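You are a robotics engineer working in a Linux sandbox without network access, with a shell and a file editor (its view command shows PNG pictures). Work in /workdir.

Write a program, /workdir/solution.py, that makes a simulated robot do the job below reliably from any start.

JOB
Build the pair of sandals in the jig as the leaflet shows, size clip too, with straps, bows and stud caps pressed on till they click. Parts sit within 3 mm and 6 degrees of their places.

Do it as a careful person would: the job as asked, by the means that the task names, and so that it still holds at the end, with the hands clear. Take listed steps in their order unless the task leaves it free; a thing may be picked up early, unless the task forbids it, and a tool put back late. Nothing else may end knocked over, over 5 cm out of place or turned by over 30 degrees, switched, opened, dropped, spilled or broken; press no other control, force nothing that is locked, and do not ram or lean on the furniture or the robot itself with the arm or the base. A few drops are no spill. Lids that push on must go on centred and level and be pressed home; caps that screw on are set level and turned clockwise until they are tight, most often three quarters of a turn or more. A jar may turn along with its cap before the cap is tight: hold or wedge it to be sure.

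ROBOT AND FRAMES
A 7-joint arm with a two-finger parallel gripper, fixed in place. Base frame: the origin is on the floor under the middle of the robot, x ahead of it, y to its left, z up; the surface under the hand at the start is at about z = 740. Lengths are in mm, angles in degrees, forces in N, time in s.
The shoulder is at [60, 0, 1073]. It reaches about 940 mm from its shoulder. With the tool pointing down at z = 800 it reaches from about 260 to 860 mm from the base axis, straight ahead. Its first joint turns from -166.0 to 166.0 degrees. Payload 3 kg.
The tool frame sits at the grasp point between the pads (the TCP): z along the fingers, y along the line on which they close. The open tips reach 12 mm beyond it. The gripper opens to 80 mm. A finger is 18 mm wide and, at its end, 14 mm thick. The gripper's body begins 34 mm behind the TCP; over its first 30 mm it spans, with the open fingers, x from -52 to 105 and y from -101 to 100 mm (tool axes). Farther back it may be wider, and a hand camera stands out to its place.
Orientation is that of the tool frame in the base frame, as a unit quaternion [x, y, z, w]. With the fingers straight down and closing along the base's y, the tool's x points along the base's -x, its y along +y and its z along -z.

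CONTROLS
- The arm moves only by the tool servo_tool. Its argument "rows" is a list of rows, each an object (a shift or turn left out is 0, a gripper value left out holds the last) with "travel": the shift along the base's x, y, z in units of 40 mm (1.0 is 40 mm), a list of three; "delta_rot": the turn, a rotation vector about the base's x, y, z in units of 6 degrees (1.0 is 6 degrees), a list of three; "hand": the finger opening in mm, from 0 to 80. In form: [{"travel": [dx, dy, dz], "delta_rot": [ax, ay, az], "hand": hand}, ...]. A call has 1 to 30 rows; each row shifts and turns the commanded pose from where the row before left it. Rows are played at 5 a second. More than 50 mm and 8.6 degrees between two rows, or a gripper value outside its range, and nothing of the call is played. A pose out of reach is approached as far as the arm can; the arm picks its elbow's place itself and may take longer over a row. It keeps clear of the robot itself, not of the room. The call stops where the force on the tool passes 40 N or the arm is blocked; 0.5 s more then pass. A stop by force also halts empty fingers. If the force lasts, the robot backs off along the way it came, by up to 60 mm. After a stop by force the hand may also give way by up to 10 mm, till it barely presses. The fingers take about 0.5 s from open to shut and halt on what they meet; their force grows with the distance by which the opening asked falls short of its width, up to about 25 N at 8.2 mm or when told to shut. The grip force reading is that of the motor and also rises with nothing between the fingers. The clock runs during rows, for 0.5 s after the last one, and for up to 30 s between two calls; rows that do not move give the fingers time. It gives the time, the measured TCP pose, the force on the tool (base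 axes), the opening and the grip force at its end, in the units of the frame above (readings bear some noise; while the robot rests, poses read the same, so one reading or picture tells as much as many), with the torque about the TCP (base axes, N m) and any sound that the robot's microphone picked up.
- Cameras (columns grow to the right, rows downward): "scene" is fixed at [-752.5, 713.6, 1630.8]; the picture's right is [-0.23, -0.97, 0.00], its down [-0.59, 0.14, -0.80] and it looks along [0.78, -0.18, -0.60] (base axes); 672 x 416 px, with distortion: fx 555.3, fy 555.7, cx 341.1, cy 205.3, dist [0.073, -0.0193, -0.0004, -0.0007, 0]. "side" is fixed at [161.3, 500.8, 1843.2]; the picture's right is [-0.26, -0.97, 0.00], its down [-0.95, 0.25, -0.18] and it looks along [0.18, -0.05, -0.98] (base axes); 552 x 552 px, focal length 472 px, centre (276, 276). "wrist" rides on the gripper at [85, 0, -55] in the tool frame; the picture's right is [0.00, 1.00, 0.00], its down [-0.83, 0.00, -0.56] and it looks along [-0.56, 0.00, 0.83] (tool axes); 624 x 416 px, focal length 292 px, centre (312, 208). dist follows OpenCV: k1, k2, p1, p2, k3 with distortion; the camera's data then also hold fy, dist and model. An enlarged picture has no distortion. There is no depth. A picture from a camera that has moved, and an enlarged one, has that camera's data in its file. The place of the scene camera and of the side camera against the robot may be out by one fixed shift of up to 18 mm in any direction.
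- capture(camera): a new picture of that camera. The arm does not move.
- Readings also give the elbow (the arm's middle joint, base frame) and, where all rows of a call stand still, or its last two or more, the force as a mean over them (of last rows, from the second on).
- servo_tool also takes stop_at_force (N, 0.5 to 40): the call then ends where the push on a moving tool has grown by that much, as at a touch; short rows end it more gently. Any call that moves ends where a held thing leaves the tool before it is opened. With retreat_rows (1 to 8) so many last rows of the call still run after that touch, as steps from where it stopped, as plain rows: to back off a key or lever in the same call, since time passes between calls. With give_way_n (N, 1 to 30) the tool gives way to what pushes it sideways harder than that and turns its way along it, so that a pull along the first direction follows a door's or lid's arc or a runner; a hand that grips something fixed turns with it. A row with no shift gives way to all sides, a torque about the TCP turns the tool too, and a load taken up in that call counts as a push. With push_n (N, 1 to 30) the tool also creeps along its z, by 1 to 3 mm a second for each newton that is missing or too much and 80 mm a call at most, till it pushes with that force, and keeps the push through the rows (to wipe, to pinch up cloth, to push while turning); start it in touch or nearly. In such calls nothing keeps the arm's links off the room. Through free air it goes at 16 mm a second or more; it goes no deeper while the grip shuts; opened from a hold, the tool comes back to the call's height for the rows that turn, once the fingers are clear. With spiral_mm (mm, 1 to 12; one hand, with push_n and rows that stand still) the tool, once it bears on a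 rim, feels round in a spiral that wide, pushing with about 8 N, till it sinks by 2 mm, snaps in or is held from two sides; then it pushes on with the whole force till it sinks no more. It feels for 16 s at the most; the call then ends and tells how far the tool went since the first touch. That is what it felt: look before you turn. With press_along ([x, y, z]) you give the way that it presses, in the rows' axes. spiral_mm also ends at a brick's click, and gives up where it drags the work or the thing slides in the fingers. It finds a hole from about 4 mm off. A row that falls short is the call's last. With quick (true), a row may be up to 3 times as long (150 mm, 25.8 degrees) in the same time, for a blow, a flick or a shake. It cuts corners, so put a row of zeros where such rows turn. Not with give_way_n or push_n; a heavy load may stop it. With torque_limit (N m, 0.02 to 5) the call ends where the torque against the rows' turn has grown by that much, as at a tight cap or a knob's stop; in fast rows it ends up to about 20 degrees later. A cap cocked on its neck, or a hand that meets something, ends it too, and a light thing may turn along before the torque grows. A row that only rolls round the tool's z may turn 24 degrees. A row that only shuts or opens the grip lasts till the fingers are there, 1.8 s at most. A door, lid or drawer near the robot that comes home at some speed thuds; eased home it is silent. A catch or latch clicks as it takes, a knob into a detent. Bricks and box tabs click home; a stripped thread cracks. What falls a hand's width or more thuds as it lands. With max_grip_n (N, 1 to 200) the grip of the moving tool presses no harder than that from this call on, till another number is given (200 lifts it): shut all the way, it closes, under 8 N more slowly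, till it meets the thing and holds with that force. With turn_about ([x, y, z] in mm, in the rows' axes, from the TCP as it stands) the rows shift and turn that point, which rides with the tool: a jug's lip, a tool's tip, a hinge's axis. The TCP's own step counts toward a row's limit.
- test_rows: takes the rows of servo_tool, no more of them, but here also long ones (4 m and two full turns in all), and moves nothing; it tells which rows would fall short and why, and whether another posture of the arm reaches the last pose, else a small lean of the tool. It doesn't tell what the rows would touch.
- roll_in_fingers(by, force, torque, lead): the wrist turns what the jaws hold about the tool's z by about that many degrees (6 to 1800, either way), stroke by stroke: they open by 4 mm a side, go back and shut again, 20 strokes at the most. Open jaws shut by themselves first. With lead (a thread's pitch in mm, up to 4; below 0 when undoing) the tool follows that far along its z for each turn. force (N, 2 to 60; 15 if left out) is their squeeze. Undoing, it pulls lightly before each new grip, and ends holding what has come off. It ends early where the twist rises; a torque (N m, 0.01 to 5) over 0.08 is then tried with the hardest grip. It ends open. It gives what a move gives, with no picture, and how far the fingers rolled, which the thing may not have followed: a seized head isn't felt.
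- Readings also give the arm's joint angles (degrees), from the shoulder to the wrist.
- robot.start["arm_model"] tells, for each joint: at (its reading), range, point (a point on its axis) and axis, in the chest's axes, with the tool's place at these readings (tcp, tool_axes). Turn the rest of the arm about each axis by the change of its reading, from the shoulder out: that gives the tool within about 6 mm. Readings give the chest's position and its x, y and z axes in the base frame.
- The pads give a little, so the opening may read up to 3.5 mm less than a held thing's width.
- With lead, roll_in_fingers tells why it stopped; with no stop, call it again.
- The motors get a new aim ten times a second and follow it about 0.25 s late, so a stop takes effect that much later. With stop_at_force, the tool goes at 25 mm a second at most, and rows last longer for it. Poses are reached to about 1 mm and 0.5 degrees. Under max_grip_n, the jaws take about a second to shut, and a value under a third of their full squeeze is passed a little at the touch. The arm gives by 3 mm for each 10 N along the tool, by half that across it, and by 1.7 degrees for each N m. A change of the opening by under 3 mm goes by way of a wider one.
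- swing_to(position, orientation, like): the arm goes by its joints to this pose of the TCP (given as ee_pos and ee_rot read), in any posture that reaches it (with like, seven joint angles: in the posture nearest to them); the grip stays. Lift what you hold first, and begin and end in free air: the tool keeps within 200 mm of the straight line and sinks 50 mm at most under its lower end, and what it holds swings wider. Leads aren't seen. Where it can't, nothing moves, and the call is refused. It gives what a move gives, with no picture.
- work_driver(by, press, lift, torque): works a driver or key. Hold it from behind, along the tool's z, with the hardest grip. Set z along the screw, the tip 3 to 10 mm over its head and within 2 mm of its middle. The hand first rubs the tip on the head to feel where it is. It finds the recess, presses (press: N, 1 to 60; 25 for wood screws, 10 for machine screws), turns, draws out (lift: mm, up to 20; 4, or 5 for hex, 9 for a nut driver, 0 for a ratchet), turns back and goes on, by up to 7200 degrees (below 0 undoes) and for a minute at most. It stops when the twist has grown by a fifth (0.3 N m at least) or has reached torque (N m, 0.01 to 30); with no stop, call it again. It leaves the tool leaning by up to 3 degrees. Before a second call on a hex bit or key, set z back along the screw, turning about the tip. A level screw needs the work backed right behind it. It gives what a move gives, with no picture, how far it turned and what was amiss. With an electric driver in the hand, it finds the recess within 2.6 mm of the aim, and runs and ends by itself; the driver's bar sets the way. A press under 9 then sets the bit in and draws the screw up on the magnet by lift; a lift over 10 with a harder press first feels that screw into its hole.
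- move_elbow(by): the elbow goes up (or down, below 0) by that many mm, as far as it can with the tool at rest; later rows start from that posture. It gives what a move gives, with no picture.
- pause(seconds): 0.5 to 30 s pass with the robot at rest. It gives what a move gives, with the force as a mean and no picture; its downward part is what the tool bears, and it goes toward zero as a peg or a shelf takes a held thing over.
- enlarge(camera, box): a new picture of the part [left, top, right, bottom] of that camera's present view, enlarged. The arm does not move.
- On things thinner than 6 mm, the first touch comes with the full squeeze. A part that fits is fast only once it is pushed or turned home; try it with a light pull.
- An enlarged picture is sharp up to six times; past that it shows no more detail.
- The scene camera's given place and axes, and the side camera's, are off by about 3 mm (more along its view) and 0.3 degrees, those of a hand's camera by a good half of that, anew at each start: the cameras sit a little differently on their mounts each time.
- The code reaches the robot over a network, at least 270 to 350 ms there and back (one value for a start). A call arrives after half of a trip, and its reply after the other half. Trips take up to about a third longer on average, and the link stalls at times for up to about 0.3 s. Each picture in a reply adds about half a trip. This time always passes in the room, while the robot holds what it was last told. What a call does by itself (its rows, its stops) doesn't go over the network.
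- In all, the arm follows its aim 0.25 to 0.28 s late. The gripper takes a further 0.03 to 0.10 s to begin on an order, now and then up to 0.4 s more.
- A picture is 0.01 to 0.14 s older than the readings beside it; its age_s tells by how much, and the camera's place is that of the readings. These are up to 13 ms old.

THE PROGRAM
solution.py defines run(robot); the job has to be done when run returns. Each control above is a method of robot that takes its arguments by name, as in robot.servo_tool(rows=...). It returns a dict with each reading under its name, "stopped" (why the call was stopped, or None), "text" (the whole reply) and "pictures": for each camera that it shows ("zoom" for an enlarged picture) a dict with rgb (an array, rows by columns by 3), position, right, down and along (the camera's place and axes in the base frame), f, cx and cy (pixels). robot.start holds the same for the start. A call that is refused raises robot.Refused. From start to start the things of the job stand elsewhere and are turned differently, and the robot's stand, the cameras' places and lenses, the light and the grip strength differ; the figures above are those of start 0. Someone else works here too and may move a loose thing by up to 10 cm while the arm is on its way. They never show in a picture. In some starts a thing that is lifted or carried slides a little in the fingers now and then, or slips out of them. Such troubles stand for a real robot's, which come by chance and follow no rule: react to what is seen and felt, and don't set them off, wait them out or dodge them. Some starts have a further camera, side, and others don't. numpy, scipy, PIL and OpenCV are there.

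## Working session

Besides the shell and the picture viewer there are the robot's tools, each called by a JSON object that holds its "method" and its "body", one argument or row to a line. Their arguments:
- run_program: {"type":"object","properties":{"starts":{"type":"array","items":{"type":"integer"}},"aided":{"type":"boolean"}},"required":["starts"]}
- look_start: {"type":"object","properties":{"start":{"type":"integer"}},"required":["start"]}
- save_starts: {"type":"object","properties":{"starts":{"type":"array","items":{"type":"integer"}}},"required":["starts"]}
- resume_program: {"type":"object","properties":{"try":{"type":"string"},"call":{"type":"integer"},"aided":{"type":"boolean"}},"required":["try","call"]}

Start 0 reads:
clock: 0.0
ee_pos: [218.5, 388.4, 1028.8]
ee_rot: [0.0, 1.0, 0.0, 0.0]
wrist_force: [0.5, 0.2, -0.4]
ft_torque: [-0.01, 0.01, 0.01]
grip_width: 79.7
grasp_force: 0.0
joint angles: [66.5, -19.2, 1.3, 145.8, 0.5, 53.4, 67.4]
elbow: [45.0, -23.9, 1401.8]
chest position: [0.2, -0.1, 1073.2]
chest axes: [[1.0, 0.0, 0.0], [0.0, 1.0, 0.0], [0.0, 0.0, 1.0]]
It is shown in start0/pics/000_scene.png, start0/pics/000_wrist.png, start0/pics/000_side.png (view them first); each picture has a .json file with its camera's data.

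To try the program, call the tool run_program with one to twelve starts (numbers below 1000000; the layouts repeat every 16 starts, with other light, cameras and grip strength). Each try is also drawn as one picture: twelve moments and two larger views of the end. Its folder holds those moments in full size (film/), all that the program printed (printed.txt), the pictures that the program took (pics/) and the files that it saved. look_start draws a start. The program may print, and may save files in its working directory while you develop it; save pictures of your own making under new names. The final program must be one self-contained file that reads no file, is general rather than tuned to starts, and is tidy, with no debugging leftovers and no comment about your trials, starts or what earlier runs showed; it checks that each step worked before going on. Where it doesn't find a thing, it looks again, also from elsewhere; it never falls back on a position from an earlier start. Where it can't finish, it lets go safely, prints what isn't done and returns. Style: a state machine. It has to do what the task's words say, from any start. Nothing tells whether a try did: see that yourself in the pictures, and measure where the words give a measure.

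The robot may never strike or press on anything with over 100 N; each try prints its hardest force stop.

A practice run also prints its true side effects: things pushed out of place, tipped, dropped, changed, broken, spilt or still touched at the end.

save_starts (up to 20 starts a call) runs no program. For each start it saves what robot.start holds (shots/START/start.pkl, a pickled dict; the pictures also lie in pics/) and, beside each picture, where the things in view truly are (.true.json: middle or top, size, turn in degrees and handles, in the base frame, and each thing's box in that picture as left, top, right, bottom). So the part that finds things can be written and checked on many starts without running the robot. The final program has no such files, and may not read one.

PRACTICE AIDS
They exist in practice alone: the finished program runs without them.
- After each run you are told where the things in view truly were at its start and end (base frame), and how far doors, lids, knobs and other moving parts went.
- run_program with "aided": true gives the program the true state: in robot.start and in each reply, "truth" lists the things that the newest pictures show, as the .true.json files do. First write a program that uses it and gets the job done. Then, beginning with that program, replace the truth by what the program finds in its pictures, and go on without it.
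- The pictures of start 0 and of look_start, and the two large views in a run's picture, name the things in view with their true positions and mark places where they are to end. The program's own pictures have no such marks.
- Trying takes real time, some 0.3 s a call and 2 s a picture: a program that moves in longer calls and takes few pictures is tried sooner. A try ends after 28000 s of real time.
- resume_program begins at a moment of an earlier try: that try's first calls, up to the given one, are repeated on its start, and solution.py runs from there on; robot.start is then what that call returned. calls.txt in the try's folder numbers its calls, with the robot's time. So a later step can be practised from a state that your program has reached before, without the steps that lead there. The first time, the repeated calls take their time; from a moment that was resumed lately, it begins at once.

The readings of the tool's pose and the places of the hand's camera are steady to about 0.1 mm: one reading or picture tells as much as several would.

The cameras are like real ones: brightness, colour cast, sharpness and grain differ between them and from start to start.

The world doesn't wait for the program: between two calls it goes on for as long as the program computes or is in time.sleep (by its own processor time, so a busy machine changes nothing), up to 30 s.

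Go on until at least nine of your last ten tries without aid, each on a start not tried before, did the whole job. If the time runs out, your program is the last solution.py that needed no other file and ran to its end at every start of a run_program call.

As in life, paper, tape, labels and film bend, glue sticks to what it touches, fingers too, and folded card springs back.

```bash
cd /workdir; ls -laR . | head -50; cat start0/pics/*.json; nproc; free -g; python3 -V
```

```text
.:
total 16
drwxr-xr-x  4 agent agent 4096 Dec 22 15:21 .
drwxr-xr-x 22 root  root  4096 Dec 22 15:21 ..
drwxr-xr-x  2 agent agent 4096 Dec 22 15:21 pics
drwxr-xr-x  3 agent agent 4096 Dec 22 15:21 start0

./pics:
total 8
drwxr-xr-x 2 agent agent 4096 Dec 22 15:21 .
drwxr-xr-x 4 agent agent 4096 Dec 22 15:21 ..

./start0:
total 12
drwxr-xr-x 3 agent agent 4096 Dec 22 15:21 .
drwxr-xr-x 4 agent agent 4096 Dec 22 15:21 ..
drwxr-xr-x 2 agent agent 4096 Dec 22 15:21 pics

./start0/pics:
total 1164
drwxr-xr-x 2 agent agent   4096 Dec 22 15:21 .
drwxr-xr-x 3 agent agent   4096 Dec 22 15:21 ..
-rw-r--r-- 1 agent agent    276 Jan  1  1970 000_scene.json
-rw-r--r-- 1 agent agent 385394 Jan  1  1970 000_scene.png
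-rw-r--r-- 1 agent agent    196 Jan  1  1970 000_side.json
-rw-r--r-- 1 agent agent 402515 Jan  1  1970 000_side.png
-rw-r--r-- 1 agent agent    194 Jan  1  1970 000_wrist.json
-rw-r--r-- 1 agent agent 375600 Jan  1  1970 000_wrist.png
{"position": [-752.5, 713.6, 1630.8], "right": [-0.2303, -0.9731, 0.0], "down": [-0.5864, 0.1388, -0.798], "along": [0.7766, -0.1838, -0.6026], "f": 555.3, "cx": 341.1, "cy": 205.3, "fy": 555.7, "dist": [0.073, -0.0193, -0.0004, -0.0007, 0], "model": "radial", "age_s": 0.027}{"position": [161.3, 500.8, 1843.2], "right": [-0.2565, -0.9665, 0.0], "down": [-0.9499, 0.2521, -0.1848], "along": [0.1786, -0.0474, -0.9828], "f": 471.5, "cx": 276.0, "cy": 276.0, "age_s": 0.02}{"position": [132.6, 388.9, 1083.6], "right": [-0.0001, 1.0, -0.0016], "down": [0.8264, 0.001, 0.5631], "along": [0.5631, -0.0012, -0.8264], "f": 292.0, "cx": 312.0, "cy": 208.0, "age_s": 0.039}2
               total        used        free      shared  buff/cache   available
Mem:               3           0           3           0           0           3
Swap:              0           0           0
Python 3.13.15
```

View /workdir/start0/pics/000_scene.png

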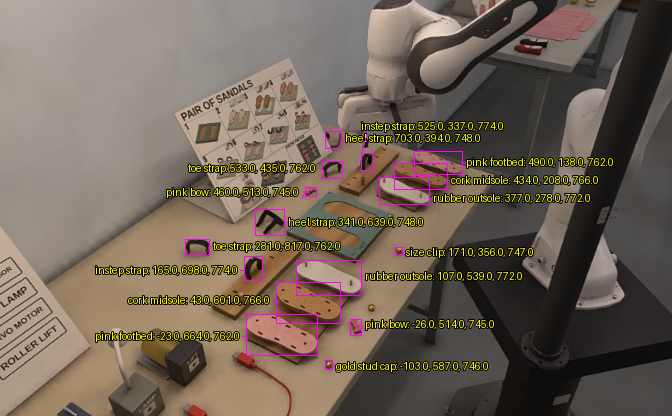

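View /workdir/start0/pics/000_wrist.png

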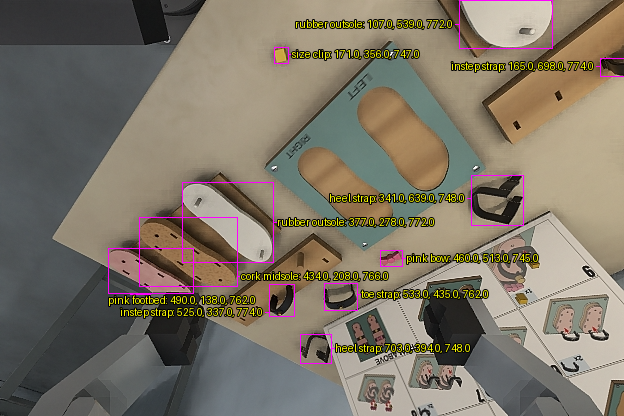

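View /workdir/start0/pics/000_side.png

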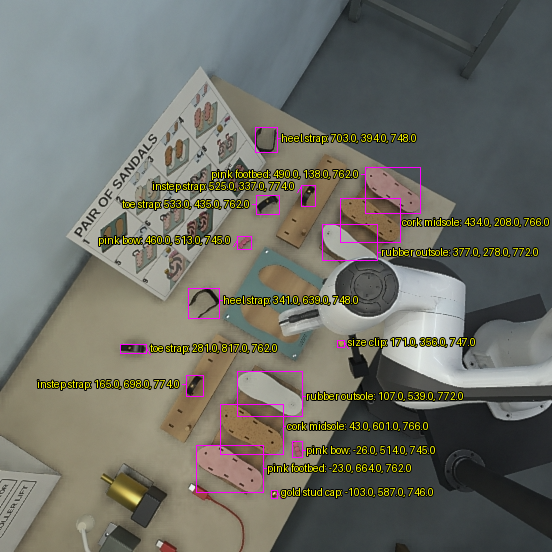

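{"method": "save_starts", "body": {
  "starts": [0,1,2,3,4,5,6,7,8,9,10,11,12,13,14,15]
}}

```text
shots/0: start.pkl, pics/000_scene.true.json, pics/000_wrist.true.json, pics/000_side.true.json
shots/1: start.pkl, pics/000_scene.true.json, pics/000_wrist.true.json, pics/000_side.true.json
shots/2: start.pkl, pics/000_scene.true.json, pics/000_wrist.true.json, pics/000_side.true.json
shots/3: start.pkl, pics/000_scene.true.json, pics/000_wrist.true.json, pics/000_side.true.json
shots/4: start.pkl, pics/000_scene.true.json, pics/000_wrist.true.json, pics/000_side.true.json
shots/5: start.pkl, pics/000_scene.true.json, pics/000_wrist.true.json, pics/000_side.true.json
shots/6: start.pkl, pics/000_scene.true.json, pics/000_wrist.true.json, pics/000_side.true.json
shots/7: start.pkl, pics/000_scene.true.json, pics/000_wrist.true.json, pics/000_side.true.json
shots/8: start.pkl, pics/000_scene.true.json, pics/000_wrist.true.json, pics/000_side.true.json
shots/9: start.pkl, pics/000_scene.true.json, pics/000_wrist.true.json, pics/000_side.true.json
shots/10: start.pkl, pics/000_scene.true.json, pics/000_wrist.true.json, pics/000_side.true.json
shots/11: start.pkl, pics/000_scene.true.json, pics/000_wrist.true.json, pics/000_side.true.json
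shots/12: start.pkl, pics/000_scene.true.json, pics/000_wrist.true.json, pics/000_side.true.json
shots/13: start.pkl, pics/000_scene.true.json, pics/000_wrist.true.json, pics/000_side.true.json
shots/14: start.pkl, pics/000_scene.true.json, pics/000_wrist.true.json, pics/000_side.true.json
shots/15: start.pkl, pics/000_scene.true.json, pics/000_wrist.true.json, pics/000_side.true.json
```

```bash
cd /workdir; ls -R shots | head -40; cat shots/0/pics/*side*.true.json; pip list 2>/dev/null
```

```text
shots:
0
1
10
11
12
13
14
15
2
3
4
5
6
7
8
9

shots/0:
pics
start.pkl

shots/0/pics:
000_scene.json
000_scene.png
000_scene.true.json
000_side.json
000_side.png
000_side.true.json
000_wrist.json
000_wrist.png
000_wrist.true.json

shots/1:
pics
start.pkl

shots/1/pics:
000_scene.json
000_scene.png
{"time_s": 0.0, "things": [{"name": "rubber outsole", "centre": [377.0, 278.0, 772.0], "size": [58.0, 155.0, 24.0], "yaw": -51.0, "tilt": 0, "foot_top_z": [760.0, 784.0], "box": [322, 224, 377, 260]}, {"name": "cork midsole", "centre": [43.0, 601.0, 766.0], "size": [58.0, 155.0, 12.0], "yaw": -44.0, "tilt": 0, "foot_top_z": [760.0, 772.0], "box": [220, 404, 283, 454]}, {"name": "pink footbed", "centre": [490.0, 138.0, 762.0], "size": [58.0, 155.0, 5.0], "yaw": -51.0, "tilt": 0, "foot_top_z": [760.0, 765.0], "box": [365, 167, 420, 213]}, {"name": "rubber outsole", "centre": [107.0, 539.0, 772.0], "size": [58.0, 155.0, 24.0], "yaw": -44.0, "tilt": 0, "foot_top_z": [760.0, 784.0], "box": [237, 371, 302, 416]}, {"name": "cork midsole", "centre": [434.0, 208.0, 766.0], "size": [58.0, 155.0, 12.0], "yaw": -51.0, "tilt": 0, "foot_top_z": [760.0, 772.0], "box": [340, 198, 400, 242]}, {"name": "pink footbed", "centre": [-23.0, 664.0, 762.0], "size": [58.0, 155.0, 5.0], "yaw": -44.0, "tilt":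 0, "foot_top_z": [760.0, 765.0], "box": [196, 445, 263, 492]}, {"name": "size clip", "centre": [171.0, 356.0, 747.0], "size": [12.0, 11.0, 14.0], "yaw": 12.0, "tilt": 0, "foot_top_z": [740.0, 754.0], "box": [337, 340, 344, 347]}, {"name": "heel strap", "centre": [341.0, 639.0, 748.0], "size": [48.0, 44.0, 51.0], "yaw": 24.0, "tilt": 49, "foot_top_z": [714.0, 781.0], "box": [188, 288, 219, 318]}, {"name": "instep strap", "centre": [165.0, 698.0, 774.0], "size": [45.0, 14.0, 56.0], "yaw": -45.0, "tilt": 0, "foot_top_z": [746.0, 802.0], "box": [186, 375, 203, 396]}, {"name": "toe strap", "centre": [281.0, 817.0, 762.0], "size": [53.0, 16.0, 44.0], "yaw": -109.0, "tilt": 0, "foot_top_z": [740.0, 784.0], "box": [120, 344, 146, 353]}, {"name": "pink bow", "centre": [-26.0, 514.0, 745.0], "size": [32.0, 15.0, 11.0], "yaw": -176.0, "tilt": 0, "foot_top_z": [740.0, 751.0], "box": [292, 441, 302, 457]}, {"name": "gold stud cap", "centre": [-103.0, 587.0, 746.0], "size": [14.0, 14.0, 12.0], "yaw": -131.0, "tilt": 0, "foot_top_z": [740.0, 751.0], "box": [271, 490, 277, 498]}, {"name": "heel strap", "centre": [703.0, 394.0, 748.0], "size": [48.0, 44.0, 51.0], "yaw": -115.0, "tilt": 49, "foot_top_z": [714.0, 781.0], "box": [255, 127, 277, 152]}, {"name": "instep strap", "centre": [525.0, 337.0, 774.0], "size": [45.0, 14.0, 56.0], "yaw": -45.0, "tilt": 0, "foot_top_z": [746.0, 802.0], "box": [301, 185, 315, 206]}, {"name": "toe strap", "centre": [533.0, 435.0, 762.0], "size": [53.0, 16.0, 44.0], "yaw": -71.0, "tilt": 0, "foot_top_z": [740.0, 784.0], "box": [256, 195, 279, 214]}, {"name": "pink bow", "centre": [460.0, 513.0, 745.0], "size": [32.0, 15.0, 11.0], "yaw": -60.0, "tilt": 0, "foot_top_z": [740.0, 751.0], "box": [237, 236, 251, 249]}]}
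```

```bash
cd /workdir; cat > t0.py <<'E'
import pickle, json, numpy as np, cv2, scipy, PIL
print(cv2.__version__, scipy.__version__, np.__version__)
s=pickle.load(open('shots/0/start.pkl','rb'))
for k,v in s.items():
    if k!='pictures': print(k,v)
for k,v in s['pictures'].items(): print(k,{a:(b if a!='rgb' else b.shape) for a,b in v.items()})
for i in range(16):
    s=pickle.load(open(f'shots/{i}/start.pkl','rb'))
    print(i,s['ee_pos'],s['ee_rot'],[ (k,np.round(v['position']).tolist(),v['f']) for k,v in s['pictures'].items()])
for cam in ['side','scene','wrist']:
  for g in range(2):
    ims=[cv2.imread(f'shots/{i}/pics/000_{cam}.png') for i in range(8*g,8*g+8)]
    h,w=ims[0].shape[:2]
    ims=[cv2.resize(x,(w,h)) for x in ims]
    n=4 if cam=='side' else 2
    cv2.imwrite(f'pics/m_{cam}{g}.png',np.vstack([np.hstack(ims[j:j+n]) for j in range(0,8,n)]))
E
python3 t0.py; which gcc cc g++ clang
```

```text
4.12.0 1.16.1 2.3.5
stopped None
text clock: 0.0
ee_pos: [218.5, 388.4, 1028.8]
ee_rot: [0.0, 1.0, 0.0, 0.0]
wrist_force: [0.5, 0.2, -0.4]
ft_torque: [-0.01, 0.01, 0.01]
grip_width: 79.7
grasp_force: 0.0
joint angles: [66.5, -19.2, 1.3, 145.8, 0.5, 53.4, 67.4]
elbow: [45.0, -23.9, 1401.8]
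chest position: [0.2, -0.1, 1073.2]
chest axes: [[1.0, 0.0, 0.0], [0.0, 1.0, 0.0], [0.0, 0.0, 1.0]]
clock 0.0
ee_pos [218.5, 388.4, 1028.8]
ee_rot [0.0, 1.0, 0.0, 0.0]
wrist_force [0.5, 0.2, -0.4]
ft_torque [-0.01, 0.01, 0.01]
grip_width 79.7
grasp_force 0.0
joint angles [66.5, -19.2, 1.3, 145.8, 0.5, 53.4, 67.4]
elbow [45.0, -23.9, 1401.8]
chest position [0.2, -0.1, 1073.2]
chest axes [[1.0, 0.0, 0.0], [0.0, 1.0, 0.0], [0.0, 0.0, 1.0]]
arm_model {'at': [66.47, -19.21, 1.29, 145.82, 0.53, 53.38, 67.37], 'range': [[-164.0, 164.0], [-99.0, 99.0], [-164.0, 164.0], [6.0, 174.0], [-164.0, 164.0], [-33.0, 179.0], [-209.0, 119.0]], 'point': [[60.0, 0.0, 0.0], [60.0, 0.0, 0.0], [18.5, -95.3, 298.4], [47.9, -23.2, 325.5], [184.7, 307.1, 162.8], [184.7, 307.1, 162.8], [218.6, 388.3, 55.8]], 'axis': [[0.0, 0.0, 1.0], [-0.9169, 0.3992, 0.0], [-0.1313, -0.3016, 0.9443], [-0.9251, 0.3796, -0.0074], [0.3088, 0.7409, -0.5964], [-0.923, 0.3847, 0.0], [0.0001, 0.0002, -1.0]], 'slides': [False, False, False, False, False, False, False], 'tcp': [218.6, 388.3, -44.2], 'tool_axes': [[-1.0, 0.0, -0.0001], [0.0, 1.0, 0.0001], [0.0001, 0.0002, -1.0]]}
scene {'position': array([-752.5,  713.6, 1630.8]), 'right': array([-0.2303, -0.9731,  0.    ]), 'down': array([-0.5864,  0.1388, -0.798 ]), 'along': array([ 0.7766, -0.1838, -0.6026]), 'f': 555.3, 'cx': 341.1, 'cy': 205.3, 'fy': 555.7, 'dist': array([ 0.073 , -0.0193, -0.0004, -0.0007,  0.    ]), 'model': 'radial', 'age_s': 0.027, 'rgb': (416, 672, 3)}
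wrist {'position': array([ 132.6,  388.9, 1083.6]), 'right': array([-1.0e-04,  1.0e+00, -1.6e-03]), 'down': array([0.8264, 0.001 , 0.5631]), 'along': array([ 0.5631, -0.0012, -0.8264]), 'f': 292.0, 'cx': 312.0, 'cy': 208.0, 'age_s': 0.039, 'rgb': (416, 624, 3)}
side {'position': array([ 161.3,  500.8, 1843.2]), 'right': array([-0.2565, -0.9665,  0.    ]), 'down': array([-0.9499,  0.2521, -0.1848]), 'along': array([ 0.1786, -0.0474, -0.9828]), 'f': 471.5, 'cx': 276.0, 'cy': 276.0, 'age_s': 0.02, 'rgb': (552, 552, 3)}
0 [218.5, 388.4, 1028.8] [0.0, 1.0, 0.0, 0.0] [('scene', [-752.0, 714.0, 1631.0], 555.3), ('wrist', [133.0, 389.0, 1084.0], 292.0), ('side', [161.0, 501.0, 1843.0], 471.5)]
1 [509.3, -106.1, 1055.2] [0.0, 1.0, 0.0, 0.0] [('scene', [-196.0, 288.0, 1364.0], 443.2), ('wrist', [425.0, -106.0, 1110.0], 292.0), ('side', [671.0, -89.0, 1709.0], 572.4)]
2 [479.1, 288.4, 980.4] [0.0, 1.0, 0.0, 0.0] [('scene', [-111.0, 673.0, 1454.0], 402.0), ('wrist', [394.0, 287.0, 1035.0], 292.0), ('side', [841.0, 328.0, 1732.0], 533.4)]
3 [380.8, 273.1, 997.8] [0.0, 1.0, 0.0, 0.0] [('scene', [387.0, -318.0, 1347.0], 512.6), ('wrist', [296.0, 272.0, 1052.0], 292.0), ('side', [92.0, 477.0, 1735.0], 541.3)]
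4 [88.4, 525.5, 1055.9] [0.0, 1.0, 0.0, 0.0] [('scene', [426.0, -257.0, 1402.0], 511.0), ('wrist', [3.0, 526.0, 1110.0], 292.0), ('side', [242.0, 236.0, 1732.0], 598.0)]
5 [353.0, 433.5, 1067.1] [0.0, 1.0, 0.0, 0.0] [('scene', [674.0, -225.0, 1574.0], 450.2), ('wrist', [269.0, 433.0, 1122.0], 292.0), ('side', [552.0, 464.0, 1823.0], 552.5)]
6 [459.0, -16.6, 997.8] [0.0, 1.0, 0.0, 0.0] [('scene', [558.0, -153.0, 1651.0], 488.3), ('wrist', [375.0, -17.0, 1052.0], 292.0), ('side', [229.0, 380.0, 1782.0], 609.9)]
7 [508.7, 182.6, 1040.5] [0.0, 1.0, 0.0, 0.0] [('scene', [-415.0, 406.0, 1372.0], 518.9), ('wrist', [423.0, 184.0, 1095.0], 292.0), ('side', [44.0, 442.0, 1784.0], 500.8)]
8 [356.4, 329.0, 1047.4] [0.0, 1.0, 0.0, 0.0] [('scene', [510.0, -417.0, 1357.0], 456.8), ('wrist', [272.0, 330.0, 1102.0], 292.0), ('side', [582.0, 290.0, 1779.0], 554.9)]
9 [355.0, 432.9, 1085.5] [0.0, 1.0, 0.0, 0.0] [('scene', [-416.0, 530.0, 1441.0], 487.6), ('wrist', [268.0, 433.0, 1140.0], 292.0), ('side', [227.0, 76.0, 2093.0], 742.9)]
10 [108.0, 521.1, 1054.8] [0.0, 1.0, 0.001, 0.0] [('scene', [494.0, -36.0, 1622.0], 439.0), ('wrist', [24.0, 522.0, 1110.0], 292.0), ('side', [428.0, 593.0, 1816.0], 619.2)]
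11 [160.7, 441.0, 1013.4] [0.0, 1.0, 0.0, 0.0] [('scene', [614.0, -332.0, 1352.0], 508.2), ('wrist', [75.0, 440.0, 1068.0], 292.0), ('side', [409.0, 127.0, 1770.0], 510.5)]
12 [468.9, 247.9, 1054.1] [0.0, 1.0, 0.0, 0.0] [('scene', [-149.0, 530.0, 1502.0], 419.8), ('wrist', [385.0, 248.0, 1108.0], 292.0), ('side', [899.0, 290.0, 2044.0], 758.3)]
13 [146.9, 453.4, 1043.3] [0.0, 1.0, 0.0, 0.0] [('scene', [610.0, -442.0, 1835.0], 548.3), ('wrist', [62.0, 453.0, 1098.0], 292.0), ('side', [322.0, 80.0, 1749.0], 546.4)]
14 [425.3, 363.9, 980.8] [0.0, 1.0, 0.0, 0.0] [('scene', [-937.0, 546.0, 1573.0], 555.9), ('wrist', [341.0, 363.0, 1035.0], 292.0), ('side', [-145.0, 528.0, 1798.0], 501.1)]
15 [413.9, 327.2, 1063.7] [0.0, 1.0, 0.0, 0.0] [('scene', [778.0, -228.0, 1442.0], 404.7), ('wrist', [330.0, 326.0, 1118.0], 292.0), ('side', [654.0, 354.0, 1768.0], 508.8)]which: no gcc in (/usr/local/sbin:/usr/local/bin:/usr/sbin:/usr/bin:/sbin:/bin)
which: no cc in (/usr/local/sbin:/usr/local/bin:/usr/sbin:/usr/bin:/sbin:/bin)
which: no g++ in (/usr/local/sbin:/usr/local/bin:/usr/sbin:/usr/bin:/sbin:/bin)
which: no clang in (/usr/local/sbin:/usr/local/bin:/usr/sbin:/usr/bin:/sbin:/bin)
```

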